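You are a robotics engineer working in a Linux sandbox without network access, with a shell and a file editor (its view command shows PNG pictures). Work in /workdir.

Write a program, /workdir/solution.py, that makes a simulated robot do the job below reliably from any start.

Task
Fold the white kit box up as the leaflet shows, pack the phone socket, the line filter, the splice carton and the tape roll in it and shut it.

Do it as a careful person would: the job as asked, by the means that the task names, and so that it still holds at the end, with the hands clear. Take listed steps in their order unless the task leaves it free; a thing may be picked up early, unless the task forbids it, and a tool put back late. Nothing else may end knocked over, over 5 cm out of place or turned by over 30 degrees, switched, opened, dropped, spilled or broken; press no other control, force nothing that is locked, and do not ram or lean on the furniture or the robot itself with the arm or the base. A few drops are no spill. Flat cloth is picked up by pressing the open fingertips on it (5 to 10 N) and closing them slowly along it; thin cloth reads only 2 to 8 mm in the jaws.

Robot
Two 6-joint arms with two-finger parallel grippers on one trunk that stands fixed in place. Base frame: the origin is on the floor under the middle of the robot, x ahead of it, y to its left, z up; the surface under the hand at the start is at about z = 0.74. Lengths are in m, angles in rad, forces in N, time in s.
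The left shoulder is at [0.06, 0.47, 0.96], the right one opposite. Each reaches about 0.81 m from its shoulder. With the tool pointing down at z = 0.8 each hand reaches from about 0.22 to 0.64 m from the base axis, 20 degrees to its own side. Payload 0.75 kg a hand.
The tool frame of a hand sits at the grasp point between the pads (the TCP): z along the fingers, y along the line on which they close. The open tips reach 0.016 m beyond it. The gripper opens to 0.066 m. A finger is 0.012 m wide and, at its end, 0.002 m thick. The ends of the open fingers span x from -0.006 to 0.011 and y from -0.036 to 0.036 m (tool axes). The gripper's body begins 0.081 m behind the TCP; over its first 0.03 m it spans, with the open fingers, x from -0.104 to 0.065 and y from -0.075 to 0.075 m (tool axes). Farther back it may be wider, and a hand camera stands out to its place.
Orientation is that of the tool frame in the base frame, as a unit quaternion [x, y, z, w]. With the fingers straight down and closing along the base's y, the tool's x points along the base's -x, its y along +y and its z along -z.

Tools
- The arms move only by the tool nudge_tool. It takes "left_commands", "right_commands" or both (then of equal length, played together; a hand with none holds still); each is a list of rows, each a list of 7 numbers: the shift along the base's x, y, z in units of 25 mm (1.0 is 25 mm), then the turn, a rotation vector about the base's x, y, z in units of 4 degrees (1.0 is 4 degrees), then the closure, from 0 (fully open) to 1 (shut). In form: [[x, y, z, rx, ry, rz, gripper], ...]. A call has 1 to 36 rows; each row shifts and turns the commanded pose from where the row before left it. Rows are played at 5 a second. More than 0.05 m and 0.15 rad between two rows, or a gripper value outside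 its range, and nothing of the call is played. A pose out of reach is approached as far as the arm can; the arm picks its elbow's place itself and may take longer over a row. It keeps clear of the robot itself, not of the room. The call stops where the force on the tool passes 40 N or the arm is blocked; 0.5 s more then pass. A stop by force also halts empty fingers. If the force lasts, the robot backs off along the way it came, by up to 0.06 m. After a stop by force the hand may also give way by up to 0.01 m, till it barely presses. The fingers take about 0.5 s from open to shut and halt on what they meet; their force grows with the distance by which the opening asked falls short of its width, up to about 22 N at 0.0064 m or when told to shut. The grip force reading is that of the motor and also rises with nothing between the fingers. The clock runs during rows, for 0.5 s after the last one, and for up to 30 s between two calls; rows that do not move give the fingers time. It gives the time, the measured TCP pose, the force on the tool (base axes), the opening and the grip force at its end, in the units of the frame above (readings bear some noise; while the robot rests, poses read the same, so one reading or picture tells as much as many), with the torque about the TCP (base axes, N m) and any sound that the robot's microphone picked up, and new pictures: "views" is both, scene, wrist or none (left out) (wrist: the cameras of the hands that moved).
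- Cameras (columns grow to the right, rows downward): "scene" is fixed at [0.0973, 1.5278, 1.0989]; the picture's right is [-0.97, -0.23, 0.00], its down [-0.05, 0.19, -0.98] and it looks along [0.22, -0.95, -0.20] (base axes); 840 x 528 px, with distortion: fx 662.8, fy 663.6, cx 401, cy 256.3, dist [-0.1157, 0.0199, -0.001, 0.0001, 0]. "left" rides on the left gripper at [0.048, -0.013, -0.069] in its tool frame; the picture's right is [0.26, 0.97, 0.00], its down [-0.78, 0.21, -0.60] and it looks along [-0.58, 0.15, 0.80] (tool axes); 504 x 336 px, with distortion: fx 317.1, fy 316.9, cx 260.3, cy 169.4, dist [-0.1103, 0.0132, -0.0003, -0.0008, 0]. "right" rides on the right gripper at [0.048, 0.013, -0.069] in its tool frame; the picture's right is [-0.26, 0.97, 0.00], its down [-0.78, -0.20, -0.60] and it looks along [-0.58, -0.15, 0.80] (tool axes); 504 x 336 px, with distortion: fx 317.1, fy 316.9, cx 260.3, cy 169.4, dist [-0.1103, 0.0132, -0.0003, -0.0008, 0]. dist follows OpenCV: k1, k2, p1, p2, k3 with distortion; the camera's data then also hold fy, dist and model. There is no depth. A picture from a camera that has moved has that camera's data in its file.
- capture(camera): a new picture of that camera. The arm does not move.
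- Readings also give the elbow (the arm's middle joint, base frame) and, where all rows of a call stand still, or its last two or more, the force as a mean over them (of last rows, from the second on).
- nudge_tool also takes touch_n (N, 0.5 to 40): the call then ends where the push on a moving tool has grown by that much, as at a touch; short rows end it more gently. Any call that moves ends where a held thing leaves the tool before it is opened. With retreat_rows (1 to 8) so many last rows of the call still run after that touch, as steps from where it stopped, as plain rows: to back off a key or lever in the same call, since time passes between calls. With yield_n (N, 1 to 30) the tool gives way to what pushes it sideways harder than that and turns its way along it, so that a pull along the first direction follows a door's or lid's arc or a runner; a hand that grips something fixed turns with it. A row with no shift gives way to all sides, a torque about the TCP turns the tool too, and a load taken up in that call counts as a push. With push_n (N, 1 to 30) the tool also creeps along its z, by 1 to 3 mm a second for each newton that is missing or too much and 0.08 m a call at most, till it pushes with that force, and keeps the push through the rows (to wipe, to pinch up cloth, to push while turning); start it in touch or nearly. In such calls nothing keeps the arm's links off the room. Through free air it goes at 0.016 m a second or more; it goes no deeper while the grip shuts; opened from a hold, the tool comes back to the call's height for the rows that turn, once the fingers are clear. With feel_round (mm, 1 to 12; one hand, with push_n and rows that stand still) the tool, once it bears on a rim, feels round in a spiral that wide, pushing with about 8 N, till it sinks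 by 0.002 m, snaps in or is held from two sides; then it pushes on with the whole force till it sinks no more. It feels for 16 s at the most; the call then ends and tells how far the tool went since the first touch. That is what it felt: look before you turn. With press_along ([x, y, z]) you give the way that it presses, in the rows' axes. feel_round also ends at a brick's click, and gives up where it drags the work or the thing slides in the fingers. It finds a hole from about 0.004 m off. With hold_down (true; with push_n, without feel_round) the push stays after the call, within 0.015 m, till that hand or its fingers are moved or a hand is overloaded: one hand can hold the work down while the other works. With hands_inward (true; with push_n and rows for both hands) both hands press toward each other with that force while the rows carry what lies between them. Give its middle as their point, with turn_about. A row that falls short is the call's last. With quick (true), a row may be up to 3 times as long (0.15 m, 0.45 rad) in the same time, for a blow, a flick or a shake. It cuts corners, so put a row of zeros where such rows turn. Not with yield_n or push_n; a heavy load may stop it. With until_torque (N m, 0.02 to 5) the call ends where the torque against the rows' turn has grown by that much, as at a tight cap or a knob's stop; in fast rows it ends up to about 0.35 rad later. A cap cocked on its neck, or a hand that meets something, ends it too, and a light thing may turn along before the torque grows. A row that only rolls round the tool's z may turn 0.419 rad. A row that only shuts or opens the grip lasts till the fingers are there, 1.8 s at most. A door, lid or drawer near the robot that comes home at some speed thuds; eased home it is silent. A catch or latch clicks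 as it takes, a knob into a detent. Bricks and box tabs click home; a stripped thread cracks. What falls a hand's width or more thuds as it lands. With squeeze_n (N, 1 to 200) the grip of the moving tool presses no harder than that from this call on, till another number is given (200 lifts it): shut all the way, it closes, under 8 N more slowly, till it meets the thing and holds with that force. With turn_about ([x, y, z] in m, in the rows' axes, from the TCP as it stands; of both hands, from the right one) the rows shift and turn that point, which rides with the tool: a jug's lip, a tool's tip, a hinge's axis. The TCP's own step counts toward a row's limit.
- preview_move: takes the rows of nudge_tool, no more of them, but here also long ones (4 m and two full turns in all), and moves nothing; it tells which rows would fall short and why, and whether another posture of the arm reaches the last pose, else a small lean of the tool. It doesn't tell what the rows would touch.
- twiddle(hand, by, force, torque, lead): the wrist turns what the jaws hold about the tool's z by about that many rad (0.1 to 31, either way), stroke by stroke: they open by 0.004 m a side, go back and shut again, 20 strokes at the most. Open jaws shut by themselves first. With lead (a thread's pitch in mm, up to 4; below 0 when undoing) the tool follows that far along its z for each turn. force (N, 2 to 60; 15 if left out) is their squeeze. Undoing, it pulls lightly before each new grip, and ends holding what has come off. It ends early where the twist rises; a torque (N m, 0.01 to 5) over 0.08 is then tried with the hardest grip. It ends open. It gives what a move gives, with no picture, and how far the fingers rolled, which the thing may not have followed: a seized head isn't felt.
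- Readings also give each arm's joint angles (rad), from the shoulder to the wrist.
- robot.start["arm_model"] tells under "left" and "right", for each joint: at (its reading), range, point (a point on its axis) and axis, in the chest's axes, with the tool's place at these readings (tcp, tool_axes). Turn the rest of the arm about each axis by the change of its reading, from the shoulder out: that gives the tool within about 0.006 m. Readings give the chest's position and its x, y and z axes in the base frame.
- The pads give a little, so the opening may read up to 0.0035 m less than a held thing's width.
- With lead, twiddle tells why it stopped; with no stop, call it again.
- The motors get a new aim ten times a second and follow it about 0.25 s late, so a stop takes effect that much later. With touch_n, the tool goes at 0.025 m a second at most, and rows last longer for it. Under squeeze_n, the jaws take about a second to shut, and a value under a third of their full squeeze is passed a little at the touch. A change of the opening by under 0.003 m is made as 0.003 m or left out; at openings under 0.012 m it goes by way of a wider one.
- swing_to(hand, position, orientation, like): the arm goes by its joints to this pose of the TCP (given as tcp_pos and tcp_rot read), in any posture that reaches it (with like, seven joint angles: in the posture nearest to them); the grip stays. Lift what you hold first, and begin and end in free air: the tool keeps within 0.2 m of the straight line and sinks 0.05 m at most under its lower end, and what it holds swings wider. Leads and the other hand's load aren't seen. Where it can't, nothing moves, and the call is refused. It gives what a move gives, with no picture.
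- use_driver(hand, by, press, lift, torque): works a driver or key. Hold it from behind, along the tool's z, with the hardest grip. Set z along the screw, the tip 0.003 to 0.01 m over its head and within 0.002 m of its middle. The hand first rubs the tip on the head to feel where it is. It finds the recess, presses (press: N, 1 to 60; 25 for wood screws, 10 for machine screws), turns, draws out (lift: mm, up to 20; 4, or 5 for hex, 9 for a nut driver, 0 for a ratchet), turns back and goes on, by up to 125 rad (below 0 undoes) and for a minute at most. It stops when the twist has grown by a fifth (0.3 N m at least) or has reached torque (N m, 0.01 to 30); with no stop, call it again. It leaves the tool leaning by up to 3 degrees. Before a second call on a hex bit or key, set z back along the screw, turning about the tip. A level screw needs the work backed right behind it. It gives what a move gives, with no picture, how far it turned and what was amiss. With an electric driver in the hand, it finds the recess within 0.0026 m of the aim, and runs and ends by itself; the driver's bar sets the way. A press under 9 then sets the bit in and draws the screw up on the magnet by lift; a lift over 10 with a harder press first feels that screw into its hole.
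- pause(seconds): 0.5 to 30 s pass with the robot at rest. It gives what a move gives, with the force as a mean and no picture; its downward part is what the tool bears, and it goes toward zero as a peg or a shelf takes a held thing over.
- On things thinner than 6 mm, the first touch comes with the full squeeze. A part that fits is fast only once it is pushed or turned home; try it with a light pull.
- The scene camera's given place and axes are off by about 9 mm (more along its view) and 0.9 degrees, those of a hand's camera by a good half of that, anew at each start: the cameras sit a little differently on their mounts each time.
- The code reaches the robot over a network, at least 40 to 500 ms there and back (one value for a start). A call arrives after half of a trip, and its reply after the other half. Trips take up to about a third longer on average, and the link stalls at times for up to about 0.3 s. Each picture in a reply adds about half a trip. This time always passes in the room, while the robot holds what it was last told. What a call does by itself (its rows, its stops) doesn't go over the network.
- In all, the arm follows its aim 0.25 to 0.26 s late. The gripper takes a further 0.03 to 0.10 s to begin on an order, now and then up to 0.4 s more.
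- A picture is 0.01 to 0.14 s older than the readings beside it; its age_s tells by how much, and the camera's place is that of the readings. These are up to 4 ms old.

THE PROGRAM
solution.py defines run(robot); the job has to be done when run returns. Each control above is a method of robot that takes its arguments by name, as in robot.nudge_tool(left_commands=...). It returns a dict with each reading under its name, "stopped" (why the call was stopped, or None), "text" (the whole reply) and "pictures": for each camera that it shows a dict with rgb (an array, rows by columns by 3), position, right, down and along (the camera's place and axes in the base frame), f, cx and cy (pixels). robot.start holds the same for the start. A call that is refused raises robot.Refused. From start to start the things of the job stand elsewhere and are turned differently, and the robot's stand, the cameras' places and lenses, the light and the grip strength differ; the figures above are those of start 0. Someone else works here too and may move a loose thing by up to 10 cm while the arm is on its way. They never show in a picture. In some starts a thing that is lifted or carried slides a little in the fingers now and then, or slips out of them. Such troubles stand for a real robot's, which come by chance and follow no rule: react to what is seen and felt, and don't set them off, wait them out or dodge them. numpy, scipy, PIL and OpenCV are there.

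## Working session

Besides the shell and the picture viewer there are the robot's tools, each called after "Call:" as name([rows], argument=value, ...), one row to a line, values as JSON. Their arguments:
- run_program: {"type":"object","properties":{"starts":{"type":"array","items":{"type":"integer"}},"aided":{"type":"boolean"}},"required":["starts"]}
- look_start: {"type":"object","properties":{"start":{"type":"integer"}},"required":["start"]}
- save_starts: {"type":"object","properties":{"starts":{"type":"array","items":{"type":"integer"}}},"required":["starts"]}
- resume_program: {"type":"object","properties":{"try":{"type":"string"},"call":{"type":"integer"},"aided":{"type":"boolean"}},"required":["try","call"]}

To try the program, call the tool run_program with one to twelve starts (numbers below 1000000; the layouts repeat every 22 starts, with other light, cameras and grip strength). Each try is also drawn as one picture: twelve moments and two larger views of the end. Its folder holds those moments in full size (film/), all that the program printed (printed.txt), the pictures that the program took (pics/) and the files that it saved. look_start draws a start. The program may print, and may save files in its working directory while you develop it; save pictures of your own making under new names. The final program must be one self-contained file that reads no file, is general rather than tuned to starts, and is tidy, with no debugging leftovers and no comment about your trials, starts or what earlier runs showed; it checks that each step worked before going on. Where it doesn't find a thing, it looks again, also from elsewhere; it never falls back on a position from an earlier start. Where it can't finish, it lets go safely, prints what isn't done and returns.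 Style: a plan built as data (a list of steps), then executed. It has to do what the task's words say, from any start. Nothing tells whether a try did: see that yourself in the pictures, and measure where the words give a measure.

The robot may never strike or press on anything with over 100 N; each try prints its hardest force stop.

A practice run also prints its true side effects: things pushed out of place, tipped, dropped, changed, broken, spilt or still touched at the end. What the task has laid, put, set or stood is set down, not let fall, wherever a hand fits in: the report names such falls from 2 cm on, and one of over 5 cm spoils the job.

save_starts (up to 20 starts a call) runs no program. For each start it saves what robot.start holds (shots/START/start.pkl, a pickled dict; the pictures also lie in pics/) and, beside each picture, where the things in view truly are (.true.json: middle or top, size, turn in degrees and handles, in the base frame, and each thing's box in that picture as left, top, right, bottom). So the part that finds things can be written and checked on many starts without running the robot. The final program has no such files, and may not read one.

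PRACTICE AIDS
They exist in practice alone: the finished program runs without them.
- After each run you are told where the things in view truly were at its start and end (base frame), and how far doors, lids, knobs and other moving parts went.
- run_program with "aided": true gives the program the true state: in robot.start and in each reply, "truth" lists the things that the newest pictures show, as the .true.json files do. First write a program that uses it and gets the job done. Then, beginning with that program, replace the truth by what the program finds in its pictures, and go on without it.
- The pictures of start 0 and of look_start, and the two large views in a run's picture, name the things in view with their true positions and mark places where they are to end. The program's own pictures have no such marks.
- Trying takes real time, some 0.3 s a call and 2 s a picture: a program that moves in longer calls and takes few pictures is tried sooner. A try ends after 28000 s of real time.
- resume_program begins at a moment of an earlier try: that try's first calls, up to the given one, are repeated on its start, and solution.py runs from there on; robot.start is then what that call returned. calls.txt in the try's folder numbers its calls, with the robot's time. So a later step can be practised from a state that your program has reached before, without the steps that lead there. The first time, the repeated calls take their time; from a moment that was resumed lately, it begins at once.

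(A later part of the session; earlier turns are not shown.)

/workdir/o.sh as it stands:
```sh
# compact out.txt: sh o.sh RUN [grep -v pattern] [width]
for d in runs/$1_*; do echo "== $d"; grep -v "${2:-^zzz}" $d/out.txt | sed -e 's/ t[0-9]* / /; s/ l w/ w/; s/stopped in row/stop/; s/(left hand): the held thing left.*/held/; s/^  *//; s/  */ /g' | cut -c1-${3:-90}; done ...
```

```bash
cd /workdir && cat src/e_fold.py src/z_dev.py src/x4.py
```

```text
# ---------------------------------------------------------------- folding

def leaning(closing, roll=0, pitch=0):
    """Axes of a tool that points down and closes along this direction, rolled about x and then pitched about y."""
    closing = unit(closing)
    return tool_axes(closing * sind(roll) - EZ * cosd(roll), closing * cosd(roll) + EZ * sind(roll)) @ turn(EY, pitch)


def flipped(R):
    """The same grasp with the fingers changed over."""
    return R * [-1, -1, 1]


def easiest(arm, ways, poses_of):
    """Of several ways to make a stroke, the one that leaves the arm most room. Earlier ones are preferred."""
    def merit(numbered):
        poses = poses_of(numbered[1])
        room = arm.room(poses)
        spin = abs(arm.joints_for(poses[0])[5]) if room > 0 else 0
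        return min(room, .28) - .004 * numbered[0] - .01 * spin
    return max(enumerate(ways), key=merit)[1]


def slide_box(job, arm, grip, closing, goal):
    """Pinch a standing wall at this point (box axes) and slide the box to its goal."""
    rig, box = job.rig, job.box
    middle = EY * 85
    start, end = carry(box.frame, middle), carry(goal.frame, middle)

    def frame_at(t):
        R = turn(EZ, box.yaw + (goal.yaw - box.yaw) * t)
        return pose(start + (end - start) * t - R @ middle, R)
    hands = [f(leaning(closing, 0, pitch)) for pitch in (0, 12, -12, 24, -24) for f in (np.array, flipped)]
    hold = placed(grip, easiest(arm, hands, lambda R: [frame_at(t) @ placed(grip, R) for t in (0, .5, 1)]))
    rig.travel(arm, pose(EZ * 70) @ box.frame @ hold, 60, squeeze_n=FULL_SQUEEZE)
    rig.move(arm, box.frame @ hold, Via())
    rig.move(arm, Via(width=0, rows=4), Via(rows=2))
    show(job, '  pinched', arm)
    rig.move(arm, *[pose(EZ * 2) @ frame_at(t) @ hold for t in np.linspace(0, 1, 6)], goal.frame @ hold, Via(), step=12, spin=.05)
    rig.settle(arm)
    job.box = goal
    rig.move(arm, Via(width=56, rows=4), pose(EZ * 70) @ goal.frame @ hold)
    show(job, '  slid', arm)


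def pitched(arm, lean):
    """Box axes of a tool that closes across the box and leans toward its arm's own side, its camera below."""
    return leaning(arm.side * EX, 0, -lean)


def corner(point, R, side):
    """The pose that puts the fingertips' lower (1) or upper (-1) corners at this point."""
    return placed(np.asarray(point, float) - R[:, 0] * side * TIP_WIDTH / 2, R)


def press_on(job, arm, point, lean, force, width=40):
    """Hold the box down with both fingertips."""
    rig, T = job.rig, job.box.frame @ corner(point, pitched(arm, lean), 1)
    rig.travel(arm, pose(EZ * (100 - point[2])) @ T, width, squeeze_n=FULL_SQUEEZE)
    rig.move(arm, pose(EZ * 4) @ T, Via())
    rig.settle(arm)
    rig.move(arm, Via(T, rows=1), Via(force=-EZ * force, rows=3))
    show(job, '  held', arm)


def let_up(job, arm, height=100):
    T = arm.true_pose(arm.aim)
    job.rig.move(arm, Via(force=EZ * 0, rows=2), pose(EZ * height) @ T)


def fold_ear(job, arm, side, end):
    """One finger sweeps the ear round; then the jaws press it against its side wall, so that it stays in."""
    rig, frame = job.rig, job.box.frame
    s, e, height = SIDE[side] * -1, (1 if end == "back" else -1), 30
    slant = height / np.tan(np.radians(job.box.angles[f"{side} side"]))

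    def at(R, inward, beyond, width, up=0):
        tips = [s * (91 + slant - inward + width / 2), e * (92.1 + beyond), height + up]
        return Via(frame @ placed(tips, R), width)
    sweep = [(-26, 30, 52), (8, 32, 52), (26, 22, 52), (36, 2, 52), (36, -16, 52), (30, -28, 46), (slant + 10.5, -28, 12)]
    hands = [leaning(arm.side * EX, roll * arm.side, -lean) for lean, roll in ((22, 0), (32, 0), (40, 0), (46, 0), (42, 12), (48, 16))]
    R = easiest(arm, hands, lambda R: [at(R, *point).pose for point in sweep])
    rig.travel(arm, at(R, *sweep[0], 60).pose, 52, squeeze_n=FULL_SQUEEZE)
    rig.move(arm, at(R, *sweep[0]), Via())
    rig.move(arm, *[at(R, *point) for point in sweep[1:-1]], step=9)
    show(job, '  swept', arm)
    rig.move(arm, at(R, *sweep[-1])._replace(rows=6), Via(rows=2))
    show(job, '  pressed', arm)
    rig.move(arm, at(R, *sweep[-2])._replace(rows=4), at(R, 36, -10, 52), at(R, 36, 16, 52), at(R, 36, 16, 52, 60), step=14)
    show(job, f'{side} {end} ear', arm)


def across_front(job, roll, width, y, z, finger, pitch=0, flip=False):
    """A waypoint at the front wall, given by the tip of the inner (1) or outer (-1) finger."""
    R = leaning(EY, roll, pitch)
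    tips = np.array([-12, y, z]) - R[:, 1] * finger * width / 2
    return Via(job.box.frame @ placed(tips, flipped(R) if flip else R), width)


def scoop_front(job, arm):
    """Slide the outer finger under the inner wall's raised edge and lift the whole front."""
    rig, low = job.rig, 2.4
    path = [(-213, low), (-192, low), (-178, 7), (-160, 22), (-138, 46), (-120, 63), (-108, 70)]
    at = lambda y, z, flip: across_front(job, 36, OPEN, y, z, -1, 0, flip)
    flip = easiest(arm, (False, True), lambda flip: [at(*point, flip).pose for point in path])
    rig.travel(arm, at(-213, 80, flip).pose, OPEN, squeeze_n=FULL_SQUEEZE)
    rig.move(arm, at(-213, low + 2, flip), Via())
    rig.settle(arm)
    rig.move(arm, *[at(*point, flip) for point in path[:3]], step=6)
    show(job, '  under', arm)
    rig.move(arm, *[at(*point, flip) for point in path[3:]], step=10)
    show(job, '  raised', arm)
    rig.move(arm, at(-138, 50, flip), at(-185, 42, flip), at(-250, 60, flip))
    show(job, 'scooped', arm)


def roll_front(job, arm):
    """The inner finger takes the inner wall over the ears while the outer one backs the front wall."""
    rig = job.rig
    path = [(40, 4, -200, 40), (40, 20, -150, 48), (42, 34, -120, 62), (45, 35, -96, 70), (46, 36, -76, 70), (28, 39, -61.5, 62),
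            (15, 39.5, -57.5, 50), (10, 35, -61, 38), (8, 27, -69, 28), (4, 12, -83.5, 21), (2, 6, -89, 19)]

    def vias(way):
        return [across_front(job, *point, 1, way[0] * np.interp(k, [1, 5], [0, 1]), way[1]) for k, point in enumerate(path)]
    way = easiest(arm, [(pitch, flip) for pitch in (0, -12, -20, -28) for flip in (False, True)], lambda way: [v.pose for v in vias(way)])
    steps = vias(way)
    rig.travel(arm, pose(EZ * 40) @ steps[0].pose, 4, squeeze_n=FULL_SQUEEZE)
    for a, b in ((0, 3), (3, 5), (5, 6), (6, 7), (7, 9), (9, 11)):
        rig.move(arm, *steps[a:b], step=8, spin=.07)
        show(job, f'  roll{b} {way}', arm)
    rig.move(arm, Via(width=0, rows=2), Via(rows=3))
    show(job, 'rolled', arm)


def drag_held(job, arm, goal):
    """Slide the box by the wall that this hand pinches."""
    hold = inv(job.box.frame) @ arm.true_pose(arm.aim)
    job.rig.move(arm, pose(EZ * 1.5) @ job.box.frame @ hold, pose(EZ * 1.5) @ goal.frame @ hold, goal.frame @ hold, Via(), step=12)
    job.rig.settle(arm)
    job.box = goal
    job.rig.move(arm, Via(force=-EZ * 12, rows=2))


def lift_lid(job, arm):
    """Pinch the standing flap and lift the lid till the back wall stays off the bench."""
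    rig, box = job.rig, job.box

    def at(angle, R, up=0):
        lid = box.but(angles={"back wall": angle, "lid": 0}).placements()["lid"]
        return lid @ placed([0, 328.7, 16 + up], R)
    hands = [f(leaning(EY, 0, pitch)) for pitch in (0, 12, -12) for f in (np.array, flipped)]
    R = easiest(arm, hands, lambda R: [at(angle, R) for angle in (0, 15, 30, 48)])
    rig.travel(arm, at(0, R, 70), 50, squeeze_n=FULL_SQUEEZE)
    rig.move(arm, at(0, R), Via(), Via(width=0, rows=4), Via(rows=2))
    rig.move(arm, *[at(angle, R) for angle in range(6, 49, 6)], Via(), step=14)
    show(job, '  lifted', arm)
    rig.move(arm, *[at(angle, R) for angle in (40, 30, 20)], Via(), Via(width=50, rows=3), at(20, R, 55))
    show(job, 'lid lifted', arm)


def on_lid(job, arm, y, z, lean=48):
    """A waypoint behind the lid, given by the fingertips' upper corners."""
    return job.box.frame @ corner([0, y, z], pitched(arm, lean), -1)


def raise_back(job, arm):
    """Push the lid up by its far end, then slide down behind it and set the back wall upright."""
    rig, rest = job.rig, job.box.angles["back wall"] + .78 * job.box.angles["lid"]
    arc = lambda radius, angle: on_lid(job, arm, 94.6 + radius * cosd(angle), radius * sind(angle))
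    rig.travel(arm, arc(300, rest + 12), 40, squeeze_n=FULL_SQUEEZE)
    rig.move(arm, arc(275, rest - 8), arc(215, rest - 7), *[arc(np.interp(a, [20, 84], [208, 188]), a) for a in np.linspace(rest, 85, 8)])
    show(job, '  lid up', arm)
    rig.move(arm, on_lid(job, arm, 104, 88), on_lid(job, arm, 96, 60), on_lid(job, arm, 94, 44), Via(), step=14)
    show(job, 'back up', arm)


def shut_lid(job, arm, helper):
    rig = job.rig
    arc = lambda radius, angle, lean: on_lid(job, arm, 94.6 + radius * cosd(angle), 53 + radius * sind(angle), lean)
    for stage in ([(10, 95, 48), (24, 110, 48), (28, 125, 46)], [(32, 140, 42), (40, 150, 38)], [(60, 160, 36), (75, 164, 35)], [(95, 169, 35), (105, 173, 35)]):
        rig.move(arm, *[arc(*point) for point in stage], step=7)
        show(job, f'  lid {stage[-1]}', arm)
    T = helper.true_pose(helper.aim)
    rig.move(helper, Via(force=EZ * 0, rows=2), pose([0, -15, 6]) @ T, pose([0, -80, 60]) @ T)
    rig.move(arm, arc(150, 176, 25), arc(160, 179, 20), Via(force=-EZ * 10, rows=3), Via(rows=3), step=8)
    show(job, '  pressed', arm)
    let_up(job, arm, 6); show(job, '  eased', arm)
    let_up(job, arm, 120)


import os, pickle, time, traceback
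OUT = open('out.txt', 'w')
_m = re.search(r'(\d+)_start(\d+)', os.getcwd())
RUN, START = (int(_m[1]), int(_m[2])) if _m else (0, int(os.environ.get('START', 14)))
def say(*a): print(*a, file=OUT, flush=True)
def r1(v, n=1): return np.round(np.asarray(v, float), n).tolist()
AB = {'left side':'LS','right side':'RS','left front ear':'LFE','right front ear':'RFE','left back ear':'LBE','right back ear':'RBE','front wall':'FW','wall top':'WT','inner wall':'IW','back wall':'BW','lid':'LID','left lid wing':'LW','right lid wing':'RW','lid flap':'FL'}
class Log:
    def __init__(s, robot):
        s.r = robot; s.start = robot.start; s.Refused = robot.Refused; s.log = [('start', {}, dict(robot.start, pictures=dict(robot.start.get('pictures', {}))))]; s.truth = {}; s.take(robot.start)
    def take(s, r):
        if 'truth' in r: s.truth = {t['name'].replace('white kit box ', '').replace('white kit box', 'box'): t for t in r['truth']}
    def __getattr__(s, n):
        f = getattr(s.r, n)
        def g(**k):
            r = f(**k); s.log.append((n, k, dict(r, pictures=dict(r.get('pictures') or {})))); s.take(r)
            if n == 'nudge_tool':
                x = [l for l in r['text'].split('\n') if l and not l.startswith(('left_', 'right_', 'time', 'chest', 'left joints', 'right joints', 'stops so', 'picture')) and '.png' not in l]
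                if x: say('   !', len(s.log) - 1, ' '.join(x)[:150])
            return r
        return g
def true_box(job):
    th = job.rig.robot.truth
    if 'box' not in th: return None
    b = th['box']; flat = lambda *n: all(k in th and abs(th[k]['now']) < 2 for k in n)
    ref = {'left side': (-91, 0), 'right side': (91, 0), 'front wall': (0, -94.5), 'back wall': (0, 94.6)}
    if flat('front wall'): ref['wall top'] = (0, -146.6)
    if flat('back wall'): ref['lid'] = (0, 146.7)
    a = np.array([(0, 0)] + [v for k, v in ref.items() if k in th]); c = np.array([b['centre'][:2]] + [th[k]['pivot'][:2] for k in ref if k in th]) * 1000
    yaw = np.degrees(np.angle((((c - c.mean(0)) @ [1, 1j]) * ((a - a.mean(0)) @ [1, -1j])).sum())) if len(a) > 2 else b['yaw']
    return Box(*(c.mean(0) - turn(EZ, yaw)[:2, :2] @ a.mean(0)), yaw, {k: th[k]['now'] if k in th and k != 'floor' else job.box.angles[k] for k in PANELS})
def show(job, tag, *arms, only=None):
    th = job.rig.robot.truth; t = f"{tag} c{len(job.rig.robot.log)-1} t{job.rig.reply['time_s']:.0f}"; B = inv(job.box.frame)
    for a in arms: t += f" {a.name[0]}{'' if only else str([round(v) for v in carry(B @ a.true_pose(), TIP)]).replace(' ', '')} w{a.opening:.1f} g{a.squeeze:.0f} F{norm(a.felt):.0f}"
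    b = true_box(job)
    if b and hasattr(job, 'D'):
        E = B @ job.D @ b.frame; t += f" | {E[0,3]:.1f},{E[1,3]:.1f},{heading(E):.1f}" + (f" z{th['box']['centre'][2]*1000-741:.0f} tilt{th['box']['tilt']}" if th['box']['tilt'] > 1 else '')
    say(t, ' '.join(f"{v}{th[k]['now']:.0f}" for k, v in AB.items() if k in th and (abs(th[k]['now']) > 1.5 if not only else k == only or only == 'inner wall' and k in ('wall top', 'front wall'))))
def cheat(job):
    if os.environ.get('FAKE'): return
    b = true_box(job)
    if b is None: return say('box unseen')
    E = job.D @ b.frame; job.box = Box(E[0, 3], E[1, 3], heading(E), b.angles)
def start(robot, run, park=True):
    job = Job(robot)
    if os.environ.get('FAKE'): job.box = Box(**vars(robot.r.box)); job.D = np.eye(4); job.cameras[job.left].hidden = job.cameras[job.right].hidden = np.zeros((336, 504), np.uint8); job.cameras[job.left].tints = job.cameras[job.right].tints = (.96, .55)
    else: restore(job, f'/workdir/runs/{run:03d}_start{START}/cal.pkl')
    if park:
        job.rig.swing(job.right, job.parking(job.right)); job.rig.swing(job.left, job.parking(job.left)); robot.capture(camera='scene')
    return job
def fresh_cal(robot):
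    job = Job(robot); job.find_blank()
    for h, n in (('left', 13), ('right', 8)):
        job.calibrate(h, n); c = job.cameras[job.rig.arms[h]]; say(h, len(c.views), r1(c.misfits, 0))
    b = true_box(job); job.D = job.box.frame @ inv(b.frame); keep(job, 'cal.pkl'); robot.capture(camera='scene'); return job
def keep(job, name):
    pickle.dump(dict(box=vars(job.box), D=getattr(job, 'D', None), cams={a.name: (c.values, c.mount, c.tints, c.hidden) for a, c in job.cameras.items()}), open(name, 'wb'))
def restore(job, name):
    d = pickle.load(open(name, 'rb')); job.box = Box(**d['box'])
    if d['D'] is not None: job.D = d['D']
    for a, c in job.cameras.items():
        v, c.mount, c.tints, c.hidden = d['cams'][a.name]; c.adopt(v)
def run(robot):
    L = Log(robot); t = time.time()
    try: main(L)
    except Exception: say(traceback.format_exc()[-900:])
    finally: pickle.dump(L.log, open('log.pkl', 'wb')); say('real', round(time.time() - t), 'sim', L.log[-1][2].get('time_s'))
V=[dict(s0=7,s1=6,n=20,h=2,stages=(23,)),dict(s0=6,s1=5,n=21,h=0,stages=())]
FAKE=os.environ.get('FAKE')
def look(job):
    job.rig.robot.capture(camera='scene'); cheat(job)
def fk(job,**k):
    if FAKE: job.box.angles.update({n:k[a] for n,a in AB.items() if a in k})
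def home(job,tol=22):
    for i in range(2):
        cheat(job); b=job.box
        if abs(b.yaw)<5 and -tol<b.x-385<14 and abs(b.y-165)<tol: break
        slide_box(job,job.left,[-94,0,18],EX,Box(390,165,0,b.angles))
def crease(job,name,goal,over,top=45):
    if name!='left side': home(job)
    cheat(job); c=Crease(job,job.left,name,top); say('#',name,c.sense,c.pitch,round(c.press)); k=START//2; sh=c.sh
    c.sh=lambda tag: None if tag in('close','back') else sh(tag)
    for i in range(9):
        c.inspect(); a=c.angle()
        if a>=goal: break
        if name!='left side' and job.box.x<355: home(job)
        c.approach(); c.variant=V[(k+i)%2]; OUT.write(f'v{(k+i)%2}')
        try: c.lift() if a<24 else c.fold(over)
        except Trouble as e: say('T',str(e)[:60]); c.release()
        if FAKE: job.box.angles[name]=min(goal,[30,68,90][int(a>=24)+int(a>=60)])
def creases(job):
    crease(job,'left side',72,146)
    crease(job,'right side',72,146)
    for n in('left lid wing','right lid wing','lid flap'): crease(job,n,85,174)
    crease(job,'inner wall',7,0,36)
    home(job,12)
    job.rig.travel(job.left,job.parking(job.left)); look(job); show(job,'CREASED')
def front(job):
    L,R=job.left,job.right
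    press_on(job,L,[0,55,.5],35,16); look(job)
    for s in('right','left'): fold_ear(job,R,s,'front'); look(job)
    scoop_front(job,R); look(job); roll_front(job,R); fk(job,FW=90,IW=90,WT=90,LS=90,RS=90,LFE=90,RFE=90); look(job)
    let_up(job,L); drag_held(job,R,Box(390,60,0,job.box.angles)); look(job); show(job,'FRONT')
def back(job):
    L,R=job.left,job.right
    for s in('right','left'): fold_ear(job,L,s,'back'); look(job)
    lift_lid(job,L); fk(job,BW=19); look(job); raise_back(job,L); look(job)
    job.rig.move(L,on_lid(job,L,104,88),on_lid(job,L,120,185),on_lid(job,L,220,160),on_lid(job,L,290,170)); fk(job,BW=45,LID=16)
    T=R.true_pose(R.aim); job.rig.move(R,Via(force=EZ*0,rows=1),Via(width=40,rows=3),pose(EZ*90)@T); look(job); show(job,'BACK')
def shut(job):
    L,R=job.left,job.right
    press_on(job,R,[0,-92.3,53],45,10,56); raise_back(job,L); shut_lid(job,L,R); look(job); show(job,'SHUT')
    job.rig.robot.pause(seconds=5); look(job); show(job,'later')
def main(robot):
    job=start(robot,33); creases(job); front(job); back(job); shut(job)
```

Call:
run_program(starts=[14,4,9], aided=true)

```text
start 14: the program ran to its end; ended at 799 s after 358 calls; force stops 1, the hardest at 40 N; side effects: none; picture: runs/038_start14/film.png
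truly, at the start (base frame, m): white kit box middle [0.421, 0.092, 0.741], turned 6.0 degrees; phone socket middle [0.322, -0.235, 0.752], turned -99.0 degrees; white kit box inside top [0.421, 0.093, 0.742], turned 6.0 degrees; line filter middle [0.441, -0.206, 0.751], turned -88.0 degrees; splice carton middle [0.549, -0.219, 0.752], turned -80.0 degrees; tape roll middle [0.652, -0.23, 0.749], turned -173.0 degrees; white kit box inner wall middle [0.44, -0.084, 0.741], turned to -0.0 degrees (shut 90.0, open 0.0); white kit box left side middle [0.304, 0.079, 0.741], turned to 0.0 degrees (shut 90.0, open 0.0); white kit box wall top middle [0.437, -0.057, 0.741], turned to -0.0 degrees (shut 90.0, open 0.0); white kit box left front ear middle [0.318, -0.041, 0.741], turned to -0.0 degrees (shut 90.0, open 0.0); white kit box front wall middle [0.434, -0.028, 0.741], turned to -0.0 degrees (shut 90.0, open 0.0); white kit box left back ear middle [0.292, 0.199, 0.741], turned to 0.0 degrees (shut 90.0, open 0.0); white kit box back wall middle [0.408, 0.212, 0.741], turned to -0.0 degrees (shut 90.0, open 0.0); white kit box right front ear middle [0.55, -0.017, 0.741], turned to -0.0 degrees (shut 90.0, open 0.0); white kit box left lid wing middle [0.287, 0.32, 0.741], turned to 0.0 degrees (shut 90.0, open 0.0); white kit box right side middle [0.537, 0.104, 0.741], turned to 0.0 degrees (shut 90.0, open 0.0)
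truly, at the end (base frame, m): white kit box middle [0.345, 0.107, 0.741], turned 6.0 degrees; white kit box inside top [0.345, 0.108, 0.742], turned 6.0 degrees; line filter middle [0.441, -0.206, 0.751], turned -88.0 degrees; splice carton middle [0.549, -0.219, 0.752], turned -80.0 degrees; tape roll middle [0.652, -0.23, 0.749], turned -173.0 degrees; white kit box wall top middle [0.361, -0.041, 0.742], turned to 29.6 degrees (shut 90.0, open 0.0); white kit box inner wall middle [0.363, -0.064, 0.758], turned to 6.6 degrees (shut 90.0, open 0.0); white kit box front wall middle [0.358, -0.013, 0.741], turned to -0.1 degrees (shut 90.0, open 0.0); white kit box right front ear middle [0.422, 0.021, 0.772], turned to 88.2 degrees (shut 90.0, open 0.0); white kit box left back ear middle [0.227, 0.215, 0.761], turned to -0.7 degrees (shut 90.0, open 0.0); white kit box left front ear middle [0.253, -0.025, 0.762], turned to 2.2 degrees (shut 90.0, open 0.0); white kit box left side middle [0.239, 0.096, 0.762], turned to 52.5 degrees (shut 90.0, open 0.0); white kit box right side middle [0.441, 0.117, 0.767], turned to 78.1 degrees (shut 90.0, open 0.0); white kit box left lid wing middle [0.233, 0.338, 0.762], turned to 87.8 degrees (shut 90.0, open 0.0); white kit box back wall middle [0.333, 0.227, 0.741], turned to 0.0 degrees (shut 90.0, open 0.0); white kit box lid middle [0.321, 0.343, 0.741], turned to 0.0 degrees (shut 90.0, open 0.0)
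truly, parts that move: white kit box inner wall turns from 90 (shut) to 0 (open) degrees: -0 at the start, -0.5 to 18.7 on the way, 6.6 at the end; white kit box left side turns from 90 (shut) to 0 (open) degrees: 0 at the start, 0 to 129.4 on the way, 52.5 at the end; white kit box wall top turns from 90 (shut) to 0 (open) degrees: -0 at the start, -0.2 to 70.7 on the way, 29.6 at the end; white kit box left front ear turns from 90 (shut) to 0 (open) degrees: -0 at the start, -0.1 to 4 on the way, 2.2 at the end; white kit box front wall turns from 90 (shut) to 0 (open) degrees: -0 at the start, -2.3 to 3 on the way, -0.1 at the end; white kit box left back ear turns from 90 (shut) to 0 (open) degrees: 0 at the start, -0.7 to 0.1 on the way, -0.7 at the end; white kit box back wall turns from 90 (shut) to 0 (open) degrees: -0 at the start, -0.5 to 0.2 on the way, 0 at the end; white kit box right front ear turns from 90 (shut) to 0 (open) degrees: -0 at the start, -10.1 to 165.4 on the way, 88.2 at the end

start 4: the program ran to its end; ended at 690 s after 297 calls; force stops 0; side effects: kit box is still touched; kit box inner is still touched; picture: runs/038_start4/film.png
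truly, at the start (base frame, m): white kit box middle [0.393, 0.123, 0.741], turned 7.0 degrees; phone socket middle [0.303, -0.153, 0.752], turned -78.0 degrees; white kit box inside top [0.393, 0.124, 0.742], turned 7.0 degrees; line filter middle [0.388, -0.164, 0.751], turned 77.0 degrees; splice carton middle [0.464, -0.142, 0.752], turned -90.0 degrees; tape roll middle [0.576, -0.137, 0.749], turned -141.0 degrees; white kit box back wall middle [0.378, 0.243, 0.741], turned to -0.0 degrees (shut 90.0, open 0.0); white kit box right side middle [0.509, 0.138, 0.741], turned to 0.0 degrees (shut 90.0, open 0.0); white kit box left side middle [0.277, 0.108, 0.741], turned to 0.0 degrees (shut 90.0, open 0.0); white kit box right back ear middle [0.494, 0.257, 0.741], turned to 0.0 degrees (shut 90.0, open 0.0); white kit box left back ear middle [0.262, 0.228, 0.741], turned to 0.0 degrees (shut 90.0, open 0.0); white kit box front wall middle [0.408, 0.003, 0.741], turned to -0.0 degrees (shut 90.0, open 0.0); white kit box wall top middle [0.412, -0.025, 0.741], turned to -0.0 degrees (shut 90.0, open 0.0); white kit box right front ear middle [0.524, 0.017, 0.741], turned to -0.0 degrees (shut 90.0, open 0.0); white kit box left front ear middle [0.292, -0.012, 0.741], turned to -0.0 degrees (shut 90.0, open 0.0); white kit box lid middle [0.363, 0.359, 0.741], turned to 0.0 degrees (shut 90.0, open 0.0)
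truly, at the end (base frame, m): white kit box middle [0.408, 0.183, 0.741], turned 2.0 degrees; phone socket middle [0.303, -0.153, 0.752], turned -78.0 degrees; white kit box inside top [0.407, 0.184, 0.742], turned 2.0 degrees; line filter middle [0.388, -0.164, 0.751], turned 77.0 degrees; splice carton middle [0.464, -0.142, 0.752], turned -90.0 degrees; tape roll middle [0.576, -0.137, 0.749], turned -141.0 degrees; white kit box wall top middle [0.411, 0.103, 0.794], turned to 16.8 degrees (shut 90.0, open 0.0); white kit box inner wall middle [0.41, 0.129, 0.79], turned to 72.1 degrees (shut 90.0, open 0.0); white kit box front wall middle [0.411, 0.095, 0.766], turned to 104.2 degrees (shut 90.0, open 0.0); white kit box back wall middle [0.403, 0.304, 0.741], turned to 0.2 degrees (shut 90.0, open 0.0); white kit box left front ear middle [0.297, 0.094, 0.772], turned to 103.9 degrees (shut 90.0, open 0.0); white kit box right front ear middle [0.515, 0.115, 0.771], turned to 133.8 degrees (shut 90.0, open 0.0); white kit box right side middle [0.522, 0.188, 0.753], turned to 26.5 degrees (shut 90.0, open 0.0); white kit box left side middle [0.291, 0.179, 0.743], turned to 5.1 degrees (shut 90.0, open 0.0); white kit box right back ear middle [0.517, 0.308, 0.753], turned to 1.0 degrees (shut 90.0, open 0.0); white kit box left back ear middle [0.286, 0.298, 0.744], turned to 1.0 degrees (shut 90.0, open 0.0)
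truly, parts that move: white kit box back wall turns from 90 (shut) to 0 (open) degrees: -0 at the start, -0.4 to 5.1 on the way, 0.2 at the end; white kit box right side turns from 90 (shut) to 0 (open) degrees: 0 at the start, 0 to 144.1 on the way, 26.5 at the end; white kit box left side turns from 90 (shut) to 0 (open) degrees: 0 at the start, 0 to 139.8 on the way, 5.1 at the end; white kit box right back ear turns from 90 (shut) to 0 (open) degrees: 0 at the start, -12.3 to 2.7 on the way, 1 at the end; white kit box left back ear turns from 90 (shut) to 0 (open) degrees: 0 at the start, -4.2 to 3.4 on the way, 1 at the end; white kit box front wall turns from 90 (shut) to 0 (open) degrees: -0 at the start, -0.6 to 105.7 on the way, 104.2 at the end; white kit box wall top turns from 90 (shut) to 0 (open) degrees: -0 at the start, -0.2 to 16.8 on the way, 16.8 at the end; white kit box right front ear turns from 90 (shut) to 0 (open) degrees: -0 at the start, -12.3 to 133.8 on the way, 133.8 at the end

start 9: the program ran to its end; ended at 216 s after 89 calls; force stops 1, the hardest at 40 N; side effects: none; picture: runs/038_start9/film.png
truly, at the start (base frame, m): white kit box middle [0.454, 0.086, 0.741], turned 3.0 degrees; phone socket middle [0.317, -0.18, 0.752], turned 90.0 degrees; white kit box inside top [0.454, 0.088, 0.742], turned 3.0 degrees; line filter middle [0.4, -0.197, 0.751], turned -24.0 degrees; splice carton middle [0.52, -0.182, 0.752], turned -10.0 degrees; tape roll middle [0.672, -0.186, 0.749], turned -132.0 degrees; white kit box left side middle [0.338, 0.08, 0.741], turned to 0.0 degrees (shut 90.0, open 0.0); white kit box left back ear middle [0.331, 0.2, 0.741], turned to 0.0 degrees (shut 90.0, open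 0.0); white kit box left front ear middle [0.345, -0.041, 0.741], turned to -0.0 degrees (shut 90.0, open 0.0); white kit box back wall middle [0.448, 0.207, 0.741], turned to -0.0 degrees (shut 90.0, open 0.0); white kit box inner wall middle [0.464, -0.09, 0.741], turned to -0.0 degrees (shut 90.0, open 0.0); white kit box front wall middle [0.461, -0.034, 0.741], turned to -0.0 degrees (shut 90.0, open 0.0); white kit box wall top middle [0.463, -0.062, 0.741], turned to -0.0 degrees (shut 90.0, open 0.0); white kit box left lid wing middle [0.333, 0.321, 0.741], turned to 0.0 degrees (shut 90.0, open 0.0); white kit box lid middle [0.441, 0.324, 0.741], turned to 0.0 degrees (shut 90.0, open 0.0); white kit box right side middle [0.571, 0.093, 0.741], turned to 0.0 degrees (shut 90.0, open 0.0)
truly, at the end (base frame, m): white kit box middle [0.499, 0.085, 0.741], turned -4.0 degrees; phone socket middle [0.317, -0.18, 0.752], turned 90.0 degrees; white kit box inside top [0.499, 0.086, 0.742], turned -4.0 degrees; line filter middle [0.4, -0.197, 0.751], turned -24.0 degrees; splice carton middle [0.52, -0.182, 0.752], turned -10.0 degrees; tape roll middle [0.672, -0.186, 0.749], turned -132.0 degrees; white kit box back wall middle [0.509, 0.206, 0.741], turned to -0.0 degrees (shut 90.0, open 0.0); white kit box right back ear middle [0.625, 0.196, 0.741], turned to 0.3 degrees (shut 90.0, open 0.0); white kit box lid middle [0.518, 0.322, 0.741], turned to 0.0 degrees (shut 90.0, open 0.0); white kit box left back ear middle [0.394, 0.214, 0.75], turned to 0.0 degrees (shut 90.0, open 0.0); white kit box right side middle [0.616, 0.076, 0.741], turned to 0.2 degrees (shut 90.0, open 0.0); white kit box right lid wing middle [0.626, 0.318, 0.741], turned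 to 0.3 degrees (shut 90.0, open 0.0); white kit box left side middle [0.384, 0.094, 0.75], turned to 20.9 degrees (shut 90.0, open 0.0); white kit box left lid wing middle [0.41, 0.334, 0.741], turned to 0.2 degrees (shut 90.0, open 0.0); white kit box lid flap middle [0.527, 0.435, 0.741], turned to 0.0 degrees (shut 90.0, open 0.0); white kit box front wall middle [0.49, -0.035, 0.741], turned to 0.1 degrees (shut 90.0, open 0.0)
truly, parts that move: white kit box left side turns from 90 (shut) to 0 (open) degrees: 0 at the start, 0 to 60.8 on the way, 20.9 at the end; white kit box left back ear turns from 90 (shut) to 0 (open) degrees: 0 at the start, 0 to 0.1 on the way, 0 at the end; white kit box left front ear turns from 90 (shut) to 0 (open) degrees: -0 at the start, -0.1 to -0 on the way, -0 at the end; white kit box back wall turns from 90 (shut) to 0 (open) degrees: -0 at the start, -0 to 0.2 on the way, -0 at the end; white kit box inner wall turns from 90 (shut) to 0 (open) degrees: -0 at the start, -0.1 to -0 on the way, -0.1 at the end; white kit box front wall turns from 90 (shut) to 0 (open) degrees: -0 at the start, -0 to 0.5 on the way, 0.1 at the end; white kit box wall top turns from 90 (shut) to 0 (open) degrees: -0 at the start, -0.1 to -0 on the way, -0.1 at the end; white kit box left lid wing turns from 90 (shut) to 0 (open) degrees: 0 at the start, 0 to 0.2 on the way, 0.2 at the end
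```

```bash
cd /workdir && sh o.sh 038 'roll 23\|pinched' 120
```

```text
== runs/038_start14
# left side 1 12 14
v1 roll 45.0 e-8.5 d9.0 c11 w49.2 g0 F19 | -1.0,0.1,-0.0 LS4
roll 45.0 e-1.0 d13.3 c21 w56.4 g4 F24 | 1.2,-1.0,0.8 LS58
v1 STUCK i14 w22 d19.0 c28 w58.5 g9 F20 | 5.8,-3.2,0.4 LS28
v0 STUCK i14 w21 d20.3 c34 w57.2 g7 F18 | 8.9,-1.5,0.7 LS27
v1 roll 45 e-5.7 d7.2 c43 w45.1 g4 F23 | -0.0,-0.5,0.3 LS77
v0 over 132 i20 w16 d22.8 c51 w14.7 g0 F20 | 3.6,-2.9,0.2 LS129
up d20.1 c53 w48.7 g0 F5 | 4.3,-0.2,0.2 LS68
v1T the left hand does not reach [428. 91. 769.]
v0T the left hand does not reach [430. 92. 768.]
v1T the left hand does not reach [429. 93. 769.]
slid c83 l[-96,1,85] w55.5 g0 F5 | 1.9,-1.9,0.4 LS68
# right side 1 0 14
v1 roll 45.0 e-8.5 d10.8 c90 w50.0 g0 F13 | -0.8,0.2,0.4 RS9
v0 roll 45 e-9.5 d10.9 c98 w47.6 g0 F14 | -11.9,1.9,0.5 RS21
v1 roll 45 e-2.9 d14.1 c107 w49.0 g4 F13 | -2.1,0.3,0.4 RS78
v0 over 135 i23 w18 d25.0 c116 w16.5 g0 F26 | -3.9,2.0,0.1 RS131
up d24.0 c118 w51.2 g0 F5 | -7.8,2.0,-0.3 RS69
v1 over 146 i44 w27 d45.2 c126 w26.3 g0 F23 | -2.0,1.1,-0.0 RS142
up d42.0 c128 w66.0 g0 F5 | -4.0,1.7,-0.0 RS78
slid c136 l[-93,0,84] w55.9 g0 F5 | 1.1,-4.7,0.8 LS68 RS77
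# left lid wing -1 0 11
v1 roll 45.0 e-3.0 d16.7 c144 w52.0 g4 F17 | 1.0,-0.6,-0.2 LW61
v0 ! 152 stop 10 (left hand): the force on the tool passed its limit at 40 N (the readings are from after the stop); the
STUCK i20 w29 d17.8 c152 w52.5 g3 F5 | -0.9,-0.2,-0.4 LW53
v1 STUCK i20 w29 d36.3 c161 w58.6 g10 F22 | 18.1,-2.6,-0.0 LW29
v0 STUCK i21 w28 d31.8 c168 w53.6 g7 F25 | 15.6,0.2,0.5 LW41
v1 over 133 i21 w17 d26.4 c177 w14.2 g0 F27 | 16.3,-1.1,-0.2 LW118
up d21.5 c179 w47.6 g0 F5 | 17.2,-0.2,0.2 LW62
v0 over 172 i41 w9 d45.3 c187 w9.0 g0 F30 | 9.1,-1.0,0.0 LW166
up d39.2 c189 w56.0 g0 F5 | 7.6,0.6,0.5 LW90
slid c197 l[-92,2,90] w55.8 g0 F6 | 2.4,1.8,0.9 LS68 RS76
# right lid wing 1 12 14
v1 roll 45.0 e-9.5 d19.1 c205 w46.5 g0 F15 | 0.0,0.0,0.0 RW4
v0 roll 45 e-7.9 d14.5 c213 w46.6 g2 F16 | -4.3,-3.1,1.1 RW52
! 214 stop 1 held
v1 roll 45 e-10.7 d23.2 c224 w35.1 g0 F13 | -0.0,-0.8,0.5 RW103
v0 over 150 i33 w19 d34.3 c231 w16.5 g0 F26 | -0.9,0.1,0.0 RW149
up d32.7 c233 w52.2 g0 F5 | -3.2,0.6,0.4 RW79
v1 over 174 i45 w8 d46.1 c241 w6.0 g0 F24 | -0.2,-1.0,0.3 RW172
up d44.2 c243 w60.3 g0 F4 | -2.0,-1.1,0.4 RW94
slid c251 l[-94,-2,90] w55.8 g0 F4 | 0.4,-0.5,0.3 LS68 RS75
# lid flap 1 0 12
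v1 roll 45.0 e-2.2 d15.9 c259 w52.5 g4 F22 | 0.2,0.2,0.2 FL62
v0 roll 45 e-9.5 d20.8 c268 w35.7 g0 F18 | -0.1,-0.0,-0.1 FL102
v1 over 154 i35 w18 d33.1 c277 w15.1 g0 F33 | 0.2,-0.2,-0.0 FL153
up d36.9 c279 w52.5 g0 F6 | -0.9,-3.0,-0.0 FL83
v0 over 174 i45 w8 d43.5 c285 w6.4 g0 F33 | 0.7,0.3,-0.0 FL172
up d46.5 c287 w60.6 g0 F6 | 0.2,-2.0,0.1 FL93
# inner wall 1 12 14
v1 roll 36.0 e-8.2 d4.3 c296 w50.8 g0 F14 | 0.5,-1.7,-0.4 FW-0 WT1 IW1
roll 36.0 e-8.6 d9.9 c306 w50.2 g0 F12 | -2.3,9.5,-0.4 FW-0 WT0 IW6
CREASED c310 | -0.0,0.0,-0.0 LS68 RS75 LW88 RW94 FL93
held c315 l[1,53,3] w39.7 g1 F20 | -0.0,-0.0,-0.0 LS67 RS75 LW88 RW94
swept c319 r[92,-62,31] w45.1 g0 F16 | 0.0,0.3,0.0 LS67 RS72 RFE138 IW6
pressed c320 r[88,-65,33] w11.9 g1 F13 | 0.0,0.3,0.0 LS67 RS93 RFE165 IW6
right front ear c321 r[91,-108,92] w52.4 g0 F8 | 0.0,0.3,0.0 LS67 RS75 RFE89 IW6 RW94
swept c325 r[-100,-64,31] w45.6 g0 F16 | 2.2,2.4,0.8 LS114 RS75 RFE88 IW6
pressed c326 r[-92,-62,31] w11.9 g0 F16 | 2.2,2.4,0.8 LS105 RS75 RFE88 IW6
left front ear c327 r[-91,-109,91] w52.2 g0 F5 | 2.7,2.4,1.0 LS68 RS75 LFE3 RFE88 IW6
under c333 r[-8,-157,26] w65.5 g0 F12 | -0.0,-0.0,-0.0 LS67 RS75 LFE3 RFE88 FW2 WT7 IW17
raised c334 r[-12,-83,90] w65.3 g0 F14 | -0.1,0.0,0.0 LS52 RS75 LFE2 RFE88 WT37 IW8
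scooped c335 r[-13,-223,80] w65.3 g0 F12 | -0.1,0.0,0.0 LS52 RS75 LFE2 RFE88 WT37 IW8
roll3 (-20, False) c338 r[-9,-135,53] w34.0 g1 F5 | -0.2,-0.0,-0.1 LS52 RS75 LFE4 RFE88 FW3 WT71 IW19
roll5 (-20, False) c339 r[-12,-87,58] w36.9 g0 F10 | -0.1,0.0,-0.0 LS52 RS75 LFE2 RFE88 WT52 IW10
roll6 (-20, False) c340 r[-11,-79,54] w39.9 g0 F14 | -0.1,0.0,-0.0 LS52 RS75 LFE2 RFE88 WT52 IW10
roll7 (-20, False) c341 r[-11,-77,45] w39.9 g0 F15 | -0.3,0.0,-0.0 LS52 RS75 LFE2 RFE88 WT52 IW10
roll9 (-20, False) c342 r[-9,-83,27] w26.9 g0 F19 | -0.3,0.0,-0.0 LS52 RS75 LFE2 RFE88 WT52 IW10
roll11 (-20, False) c343 r[-10,-92,19] w5.9 g0 F20 | -0.3,0.0,-0.0 LS52 RS75 LFE2 RFE88 WT52 IW10
rolled c344 r[-10,-91,20] w0.0 g26 F2 | -0.3,0.0,-0.0 LS52 RS75 LFE2 RFE88 WT52 IW10
FRONT c351 | 0.0,0.0,0.0 LS52 RS75 LFE2 RFE88 FW-2 WT14 IW4
swept c354 l[92,64,30] w46.1 g0 F10 | -37.5,-28.0,4.3 LS52 RS78 LFE2 RFE88 WT30 IW7 RW94
pressed c355 l[89,64,30] w11.9 g0 F12 | -37.5,-28.0,4.3 LS52 RS78 LFE2 RFE88 WT30 IW7 RW94
right back ear c356 l[91,109,90] w51.6 g0 F5 | -40.1,-28.0,4.6 LS52 RS78 LFE2 RFE88 WT30 IW7 RW94
! 358 left hand out of reach, approached as far as the arm can: row 15 (row 15: the arm would meet the robot's body; sho
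n.py", line 1204, in main
job=start(robot,33); creases(job); front(job); back(job); shut(job)
~~~~^^^^^
File "solution.py", line 1195, in back
for s in('right','left'): fold_ear(job,L,s,'back'); look(job)
~~~~~~~~^^^^^^^^^^^^^^^^
File "solution.py", line 982, in fold_ear
rig.travel(arm, at(R, *sweep[0], 60).pose, 52, squeeze_n=FULL_SQUEEZE)
~~~~~~~~~~^^^^^^^^^^^^^^^^^^^^^^^^^^^^^^^^^^^^^^^^^^^^^^^^^^^^^^^^^^^^
File "solution.py", line 306, in travel
return self.play({arm: arm.joint_path(arm.solve(T), width, floor)}, **options)
~~~~~~~~~^^^^^^^^^^^^^^^^^^^^^^^^^^^^^^^^^^^^^^^^^^^^^^^^^^^^^^^^^^^^^^
File "solution.py", line 293, in play
raise Trouble(f"a move was stopped: {self.reply['stopped'] or 'out of reach'}")
<run_path>.Trouble: a move was stopped: out of reach

real 1186 sim 799.3
== runs/038_start4
# left side -1 0 14
v1 roll 45 e-1.0 d9.5 c20 w55.1 g4 F23 | 0.1,-0.5,0.1 LS60
v0 over 128 i15 w13 d16.5 c29 w11.2 g0 F22 | 3.1,-2.3,0.1 LS128
up d16.4 c31 w46.5 g0 F4 | 5.3,-0.6,0.1 LS70
v1 over 146 i45 w27 d45.8 c37 w26.4 g0 F26 | 4.1,-2.5,0.0 LS140
up d46.0 c39 w66.0 g0 F5 | 4.8,0.4,0.2 LS76
slid c45 l[-92,0,88] w55.8 g0 F5 | -3.3,0.5,0.4 LS76
# right side 1 0 14
roll 45.0 e-10.1 d10.9 c54 w44.9 g0 F15 | -9.4,3.4,0.4 RS14
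v1 roll 45 e-7.5 d8.1 c61 w47.5 g4 F12 | -9.5,1.9,0.7 RS57
v0 STUCK i14 w22 d23.2 c68 w40.9 g1 F19 | -8.4,3.3,0.4 RS61
slid c75 l[-91,-1,89] w55.8 g0 F5 | -2.1,0.2,0.2 LS76 RS36
v1 over 132 i20 w16 d22.7 c81 w15.5 g0 F25 | -3.2,2.0,0.1 RS131
up d18.2 c83 w49.5 g0 F5 | -5.2,1.3,-0.3 RS70
v0 over 146 i46 w28 d48.0 c90 w26.1 g0 F23 | -2.9,1.4,0.1 RS144
up d45.4 c92 w66.0 g0 F5 | -4.8,1.4,0.2 RS78
# left lid wing -1 12 11
roll 45.0 e-1.2 d18.8 c102 w52.5 g5 F21 | 3.7,-0.2,0.4 LW61
v1 STUCK i20 w29 d28.7 c110 w56.4 g7 F28 | 10.7,-0.5,0.1 LW34
v0 STUCK i21 w28 d31.6 c118 w56.8 g11 F28 | 13.3,0.7,0.1 LW34
v1 STUCK i21 w28 d32.7 c126 w57.4 g8 F25 | 12.8,-1.2,-0.2 LW32
v0 STUCK i21 w28 d33.2 c134 w56.1 g10 F25 | 12.2,-0.5,-0.3 LW37
v1 STUCK i21 w28 d31.4 c142 w54.8 g10 F23 | 12.5,-1.3,-0.3 LW35
v0 STUCK i21 w28 d31.9 c150 w56.4 g10 F25 | 12.8,0.1,0.1 LW35
v1 STUCK i21 w28 d32.2 c158 w56.4 g10 F21 | 13.9,-0.1,-0.1 LW31
v0 STUCK i21 w28 d32.6 c166 w55.8 g8 F23 | 12.9,-0.2,-0.1 LW36
slid c174 l[-93,-2,89] w55.8 g0 F5 | -3.4,-1.5,0.3 LS76 RS76
# right lid wing 1 20 13
roll 45.0 e-1.7 d16.3 c183 w53.1 g4 F16 | 0.1,-0.6,0.3 RW62
v1 over 133 i21 w17 d20.4 c192 w15.2 g0 F24 | -0.1,0.0,0.1 RW134
up d20.1 c194 w48.2 g0 F5 | -2.0,0.1,0.5 RW72
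v0 over 174 i45 w8 d44.4 c202 w6.3 g0 F25 | -0.1,-0.2,-0.1 RW172
up d44.4 c204 w60.7 g0 F6 | -2.1,-0.1,0.4 RW94
# lid flap 1 0 12
roll 45.0 e-1.1 d16.1 c214 w52.8 g4 F22 | -0.2,0.3,-0.2 FL63
v1 roll 45 e-9.0 d20.4 c223 w35.6 g0 F17 | 0.3,0.1,0.1 FL102
v0 over 151 i34 w19 d31.6 c232 w15.5 g0 F30 | 0.1,0.1,-0.0 FL150
up d34.4 c234 w53.1 g0 F4 | -2.2,-2.7,0.4 FL82
v1 over 174 i45 w8 d42.1 c242 w5.9 g0 F31 | 0.9,-0.3,-0.1 FL172
up d45.7 c244 w60.1 g0 F5 | -0.2,-3.2,-0.1 FL94
slid c252 l[-93,2,87] w55.8 g0 F5 | -2.2,1.2,0.0 LS76 RS76
# inner wall -1 0 14
roll 36.0 e-5.3 d6.0 c261 w51.8 g3 F11 | -1.1,6.0,-0.6 FW-0 WT14 IW27
CREASED c265 | 0.0,0.0,0.0 LS76 RS76 LW27 RW94 FL94
held c270 l[0,50,3] w39.9 g0 F20 | 0.1,-0.0,0.1 LS76 RS76 RW94
swept c274 r[127,-87,37] w45.9 g0 F19 | 0.7,0.9,0.2 LS76 RS94 RFE23 IW8
pressed c275 r[111,-78,36] w11.2 g0 F15 | 0.7,0.9,0.2 LS76 RS95 RFE22 IW8
right front ear c276 r[92,-112,89] w51.8 g0 F6 | -3.2,-2.0,-1.3 LS76 RS78 RFE8 WT2 IW8
swept c280 r[-93,-64,32] w45.5 g0 F15 | 0.8,0.9,0.3 LS125 RS78 IW8
pressed c281 r[-91,-61,32] w11.9 g0 F9 | 0.8,0.9,0.3 LS108 RS78 IW8
left front ear c282 r[-87,-107,91] w52.1 g0 F5 | 1.1,0.8,0.4 LS76 RS78 IW8
under c288 r[-7,-156,25] w65.3 g1 F11 | 0.1,-0.0,-0.0 LS76 RS78 RFE8 FW2 WT8 IW17
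raised c289 r[19,-113,69] w66.0 g2 F21 | 12.3,10.2,4.6 z7 tilt4 LS21 RS38 LFE11 RFE16 LBE3 RBE3 FW9 WT12 IW64 BW5
scooped c290 r[-13,-224,80] w65.3 g0 F10 | 11.3,10.5,4.2 LS17 RS41 LFE17 FW15 WT4 IW29
roll3 (-28, False) c293 r[-6,-138,52] w34.0 g0 F10 | 0.0,-0.0,-0.0 LS6 RS29 LFE49 RFE58 FW48 WT12 IW52
roll5 (-28, False) c294 r[-5,-92,60] w34.3 g0 F9 | 0.0,-0.0,-0.0 LS5 RS26 LFE88 RFE98 FW88 WT9 IW43
roll6 (-28, False) c295 r[-6,-80,59] w37.3 g0 F13 | -0.2,0.0,-0.0 LS5 RS28 LFE101 RFE113 FW101 WT9 IW44
roll7 (-28, False) c296 r[-6,-75,54] w40.6 g1 F14 | -0.2,0.0,-0.0 LS5 RS30 LFE106 RFE123 FW106 WT11 IW53
roll9 (-28, False) c297 r[-7,-72,48] w28.1 g3 F12 | -0.2,0.0,-0.0 LS5 RS26 LFE104 RFE134 FW104 WT17 IW72
job); front(job); back(job); shut(job)
~~~~~^^^^^
File "solution.py", line 1191, in front
scoop_front(job,R); look(job); roll_front(job,R); fk(job,FW=90,IW=90,WT=90,LS=90,RS=90,LFE=90,RFE=90); look(job)
~~~~~~~~~~^^^^^^^
File "solution.py", line 1028, in roll_front
rig.move(arm, *steps[a:b], step=8, spin=.07)
~~~~~~~~^^^^^^^^^^^^^^^^^^^^^^^^^^^^^^^^^^^^
File "solution.py", line 298, in move
return self.play({arm: arm.path(vias, step, spin)}, **options)
~~~~~~~~^^^^^^^^^^^^^^^^^^
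File "solution.py", line 230, in path
q1 = self.solve(pose(a + (b - a) * (t + dt) - R @ TIP, R), q)
File "solution.py", line 185, in solve
raise Trouble(f"the {self.name} hand does not reach {np.round(T[:3, 3])}")
<run_path>.Trouble: the right hand does not reach [383. 95. 780.]

real 1015 sim 690.1
== runs/038_start9
# left side 1 20 14
v1 roll 45 e-1.0 d11.2 c19 w55.8 g4 F24 | 0.9,-1.2,0.5 LS61
v0 STUCK i15 w22 d19.0 c27 w58.1 g9 F18 | 7.2,-2.8,0.2 LS29
v1 STUCK i15 w24 d20.0 c34 w57.5 g9 F20 | 7.7,-4.8,0.1 LS32
v0 STUCK i15 w24 d20.2 c42 w57.5 g8 F20 | 6.7,-2.9,-0.4 LS35
v1 STUCK i15 w22 d21.5 c49 w56.4 g8 F19 | 9.6,-4.4,0.1 LS33
v0 STUCK i15 w22 d20.9 c56 w56.1 g8 F19 | 8.2,-3.2,0.1 LS34
! 57 stop 2 (left hand): the force on the tool passed its limit at 40 N (the readings are from after the stop); the comm
T a move was stopped: stop 2 (left hand): the force 
v1 STUCK i15 w22 d20.3 c66 w57.1 g8 F18 | 8.1,-4.0,-0.0 LS32
v0 STUCK i15 w22 d19.8 c74 w55.8 g8 F18 | 8.6,-2.4,1.6 LS34
slid c81 l[-94,0,89] w56.1 g0 F6 | 104.2,-80.8,-4.7 LS21
slid c88 l[-95,-2,88] w56.1 g0 F5 | 104.2,-80.8,-4.7 LS21
# right side 1 0 14
ses(job); front(job); back(job); shut(job)
~~~~~~~^^^^^
File "solution.py", line 1182, in creases
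crease(job,'right side',72,146)
~~~~~~^^^^^^^^^^^^^^^^^^^^^^^^^
File "solution.py", line 1176, in crease
c.approach(); c.variant=V[(k+i)%2]; OUT.write(f'v{(k+i)%2}')
~~~~~~~~~~^^
File "solution.py", line 823, in approach
self.rig.travel(self.arm, self.pose(0, OPEN, 75), OPEN, squeeze_n=FULL_SQUEEZE)
~~~~~~~~~~~~~~~^^^^^^^^^^^^^^^^^^^^^^^^^^^^^^^^^^^^^^^^^^^^^^^^^^^^^^^^^^^^^^^^
File "solution.py", line 306, in travel
return self.play({arm: arm.joint_path(arm.solve(T), width, floor)}, **options)
~~~~~~~~~^^^
File "solution.py", line 185, in solve
raise Trouble(f"the {self.name} hand does not reach {np.round(T[:3, 3])}")
<run_path>.Trouble: the left hand does not reach [608. 82. 832.]

real 272 sim 215.9
11:28:23
```

```bash
cd /workdir && cat rp.py && sed -n 1,30p an27.py && ls runs/038_start14/ && ls runs/038_start14/film runs/038_start14/pics | head -80 | tr '\n' ' '
```

```text
# replay a run's log through the current solution.py (must be the same code): exec'd by analysis scripts
import sys,pickle,os
def replay(d,hook,src='/workdir/solution.py'):
    log=pickle.load(open(d+'/log.pkl','rb')); os.environ['START']=d.split('start')[1]; os.chdir('/tmp'); G={}; exec(compile(open(src).read(),src,'exec'),G)
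    class R:
        start=log[0][2]; Refused=type('Refused',(Exception,),{}); i=0
        def __getattr__(s,n):
            def f(**k):
                s.i+=1; assert log[s.i][0]==n,(s.i,n,log[s.i][0]); return dict(log[s.i][2])
            return f
    hook(G); G['run'](R()); os.chdir('/workdir')
from rp import *
import numpy as np
np.set_printoptions(suppress=True,linewidth=200,precision=2)
D=[];H=[]
def hook(G):
    on=G['Rig'].note; orow=G['Arm'].row
    def row(a,q,*k):
        r=orow(a,q,*k); H.append(a.inverse(a.command,q)); return r
    G['Arm'].row=row
    def note(rig,reply):
        on(rig,reply); a=rig.left; h=list(H); H.clear()
        if a.adrift or reply.get('stopped') or 'out of reach' in reply['text'] or len(h)<4 or rig.robot.log[-1][0]!='nudge_tool': return
        if a.true_pose()[2,3]<790: return
        e=(h[-1]+a.sag(a.q)-a.q); v=(h[-1]-h[-3])/.4
        D.append(np.r_[e*1e3,v])
    G['Rig'].note=note
for s in (14,4,6): replay(f'/workdir/runs/036_start{s}',hook)
X=np.array(D); print(len(X))
for j in range(6):
    v=X[:,6+j]; y=X[:,j]*np.sign(v); k=np.abs(v)>.02; o=np.argsort(np.abs(v[k])); parts=np.array_split(o,4)
    print('j',j,' '.join(f'v{np.abs(v[k])[p].mean():.2f}:e{np.median(y[k][p]):.1f}' for p in parts if len(p)))
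calls.txt
film
film.png
log.pkl
out.txt
pics
printed.txt
solution.py
runs/038_start14/film: 00_0s.png 01_34s.png 02_72s.png 03_127s.png 04_178s.png 05_253s.png 06_351s.png 07_488s.png 08_638s.png 09_731s.png 10_774s.png 11_799s.png  runs/038_start14/pics: 000_left.json 000_left.png 000_right.json 000_right.png 000_scene.json 000_scene.png 003_scene.json 003_scene.png 004_left.json 004_left.png 017_left.json 017_left.png 030_left.json 030_left.png 040_left.json 040_left.png 048_left.json 048_left.png 060_left.json 060_left.png 072_left.json 072_left.png 082_left.json 082_left.png 090_left.json 090_left.png 109_left.json 109_left.png 119_left.json 119_left.png 128_left.json 128_left.png 139_left.json 139_left.png 151_left.json 151_left.png 162_left.json 162_left.png 171_left.json 171_left.png 181_left.json 181_left.png 191_left.json 191_left.png 200_left.json 200_left.png 208_left.json 208_left.png 219_left.json 219_left.png 230_left.json 230_left.png 238_left.json 238_left.png 248_left.json 248_left.png 259_left.json 259_left.png 269_left.json 269_left.png 278_left.json 278_left.png 289_left.json 289_left.png 297_left.json 
```

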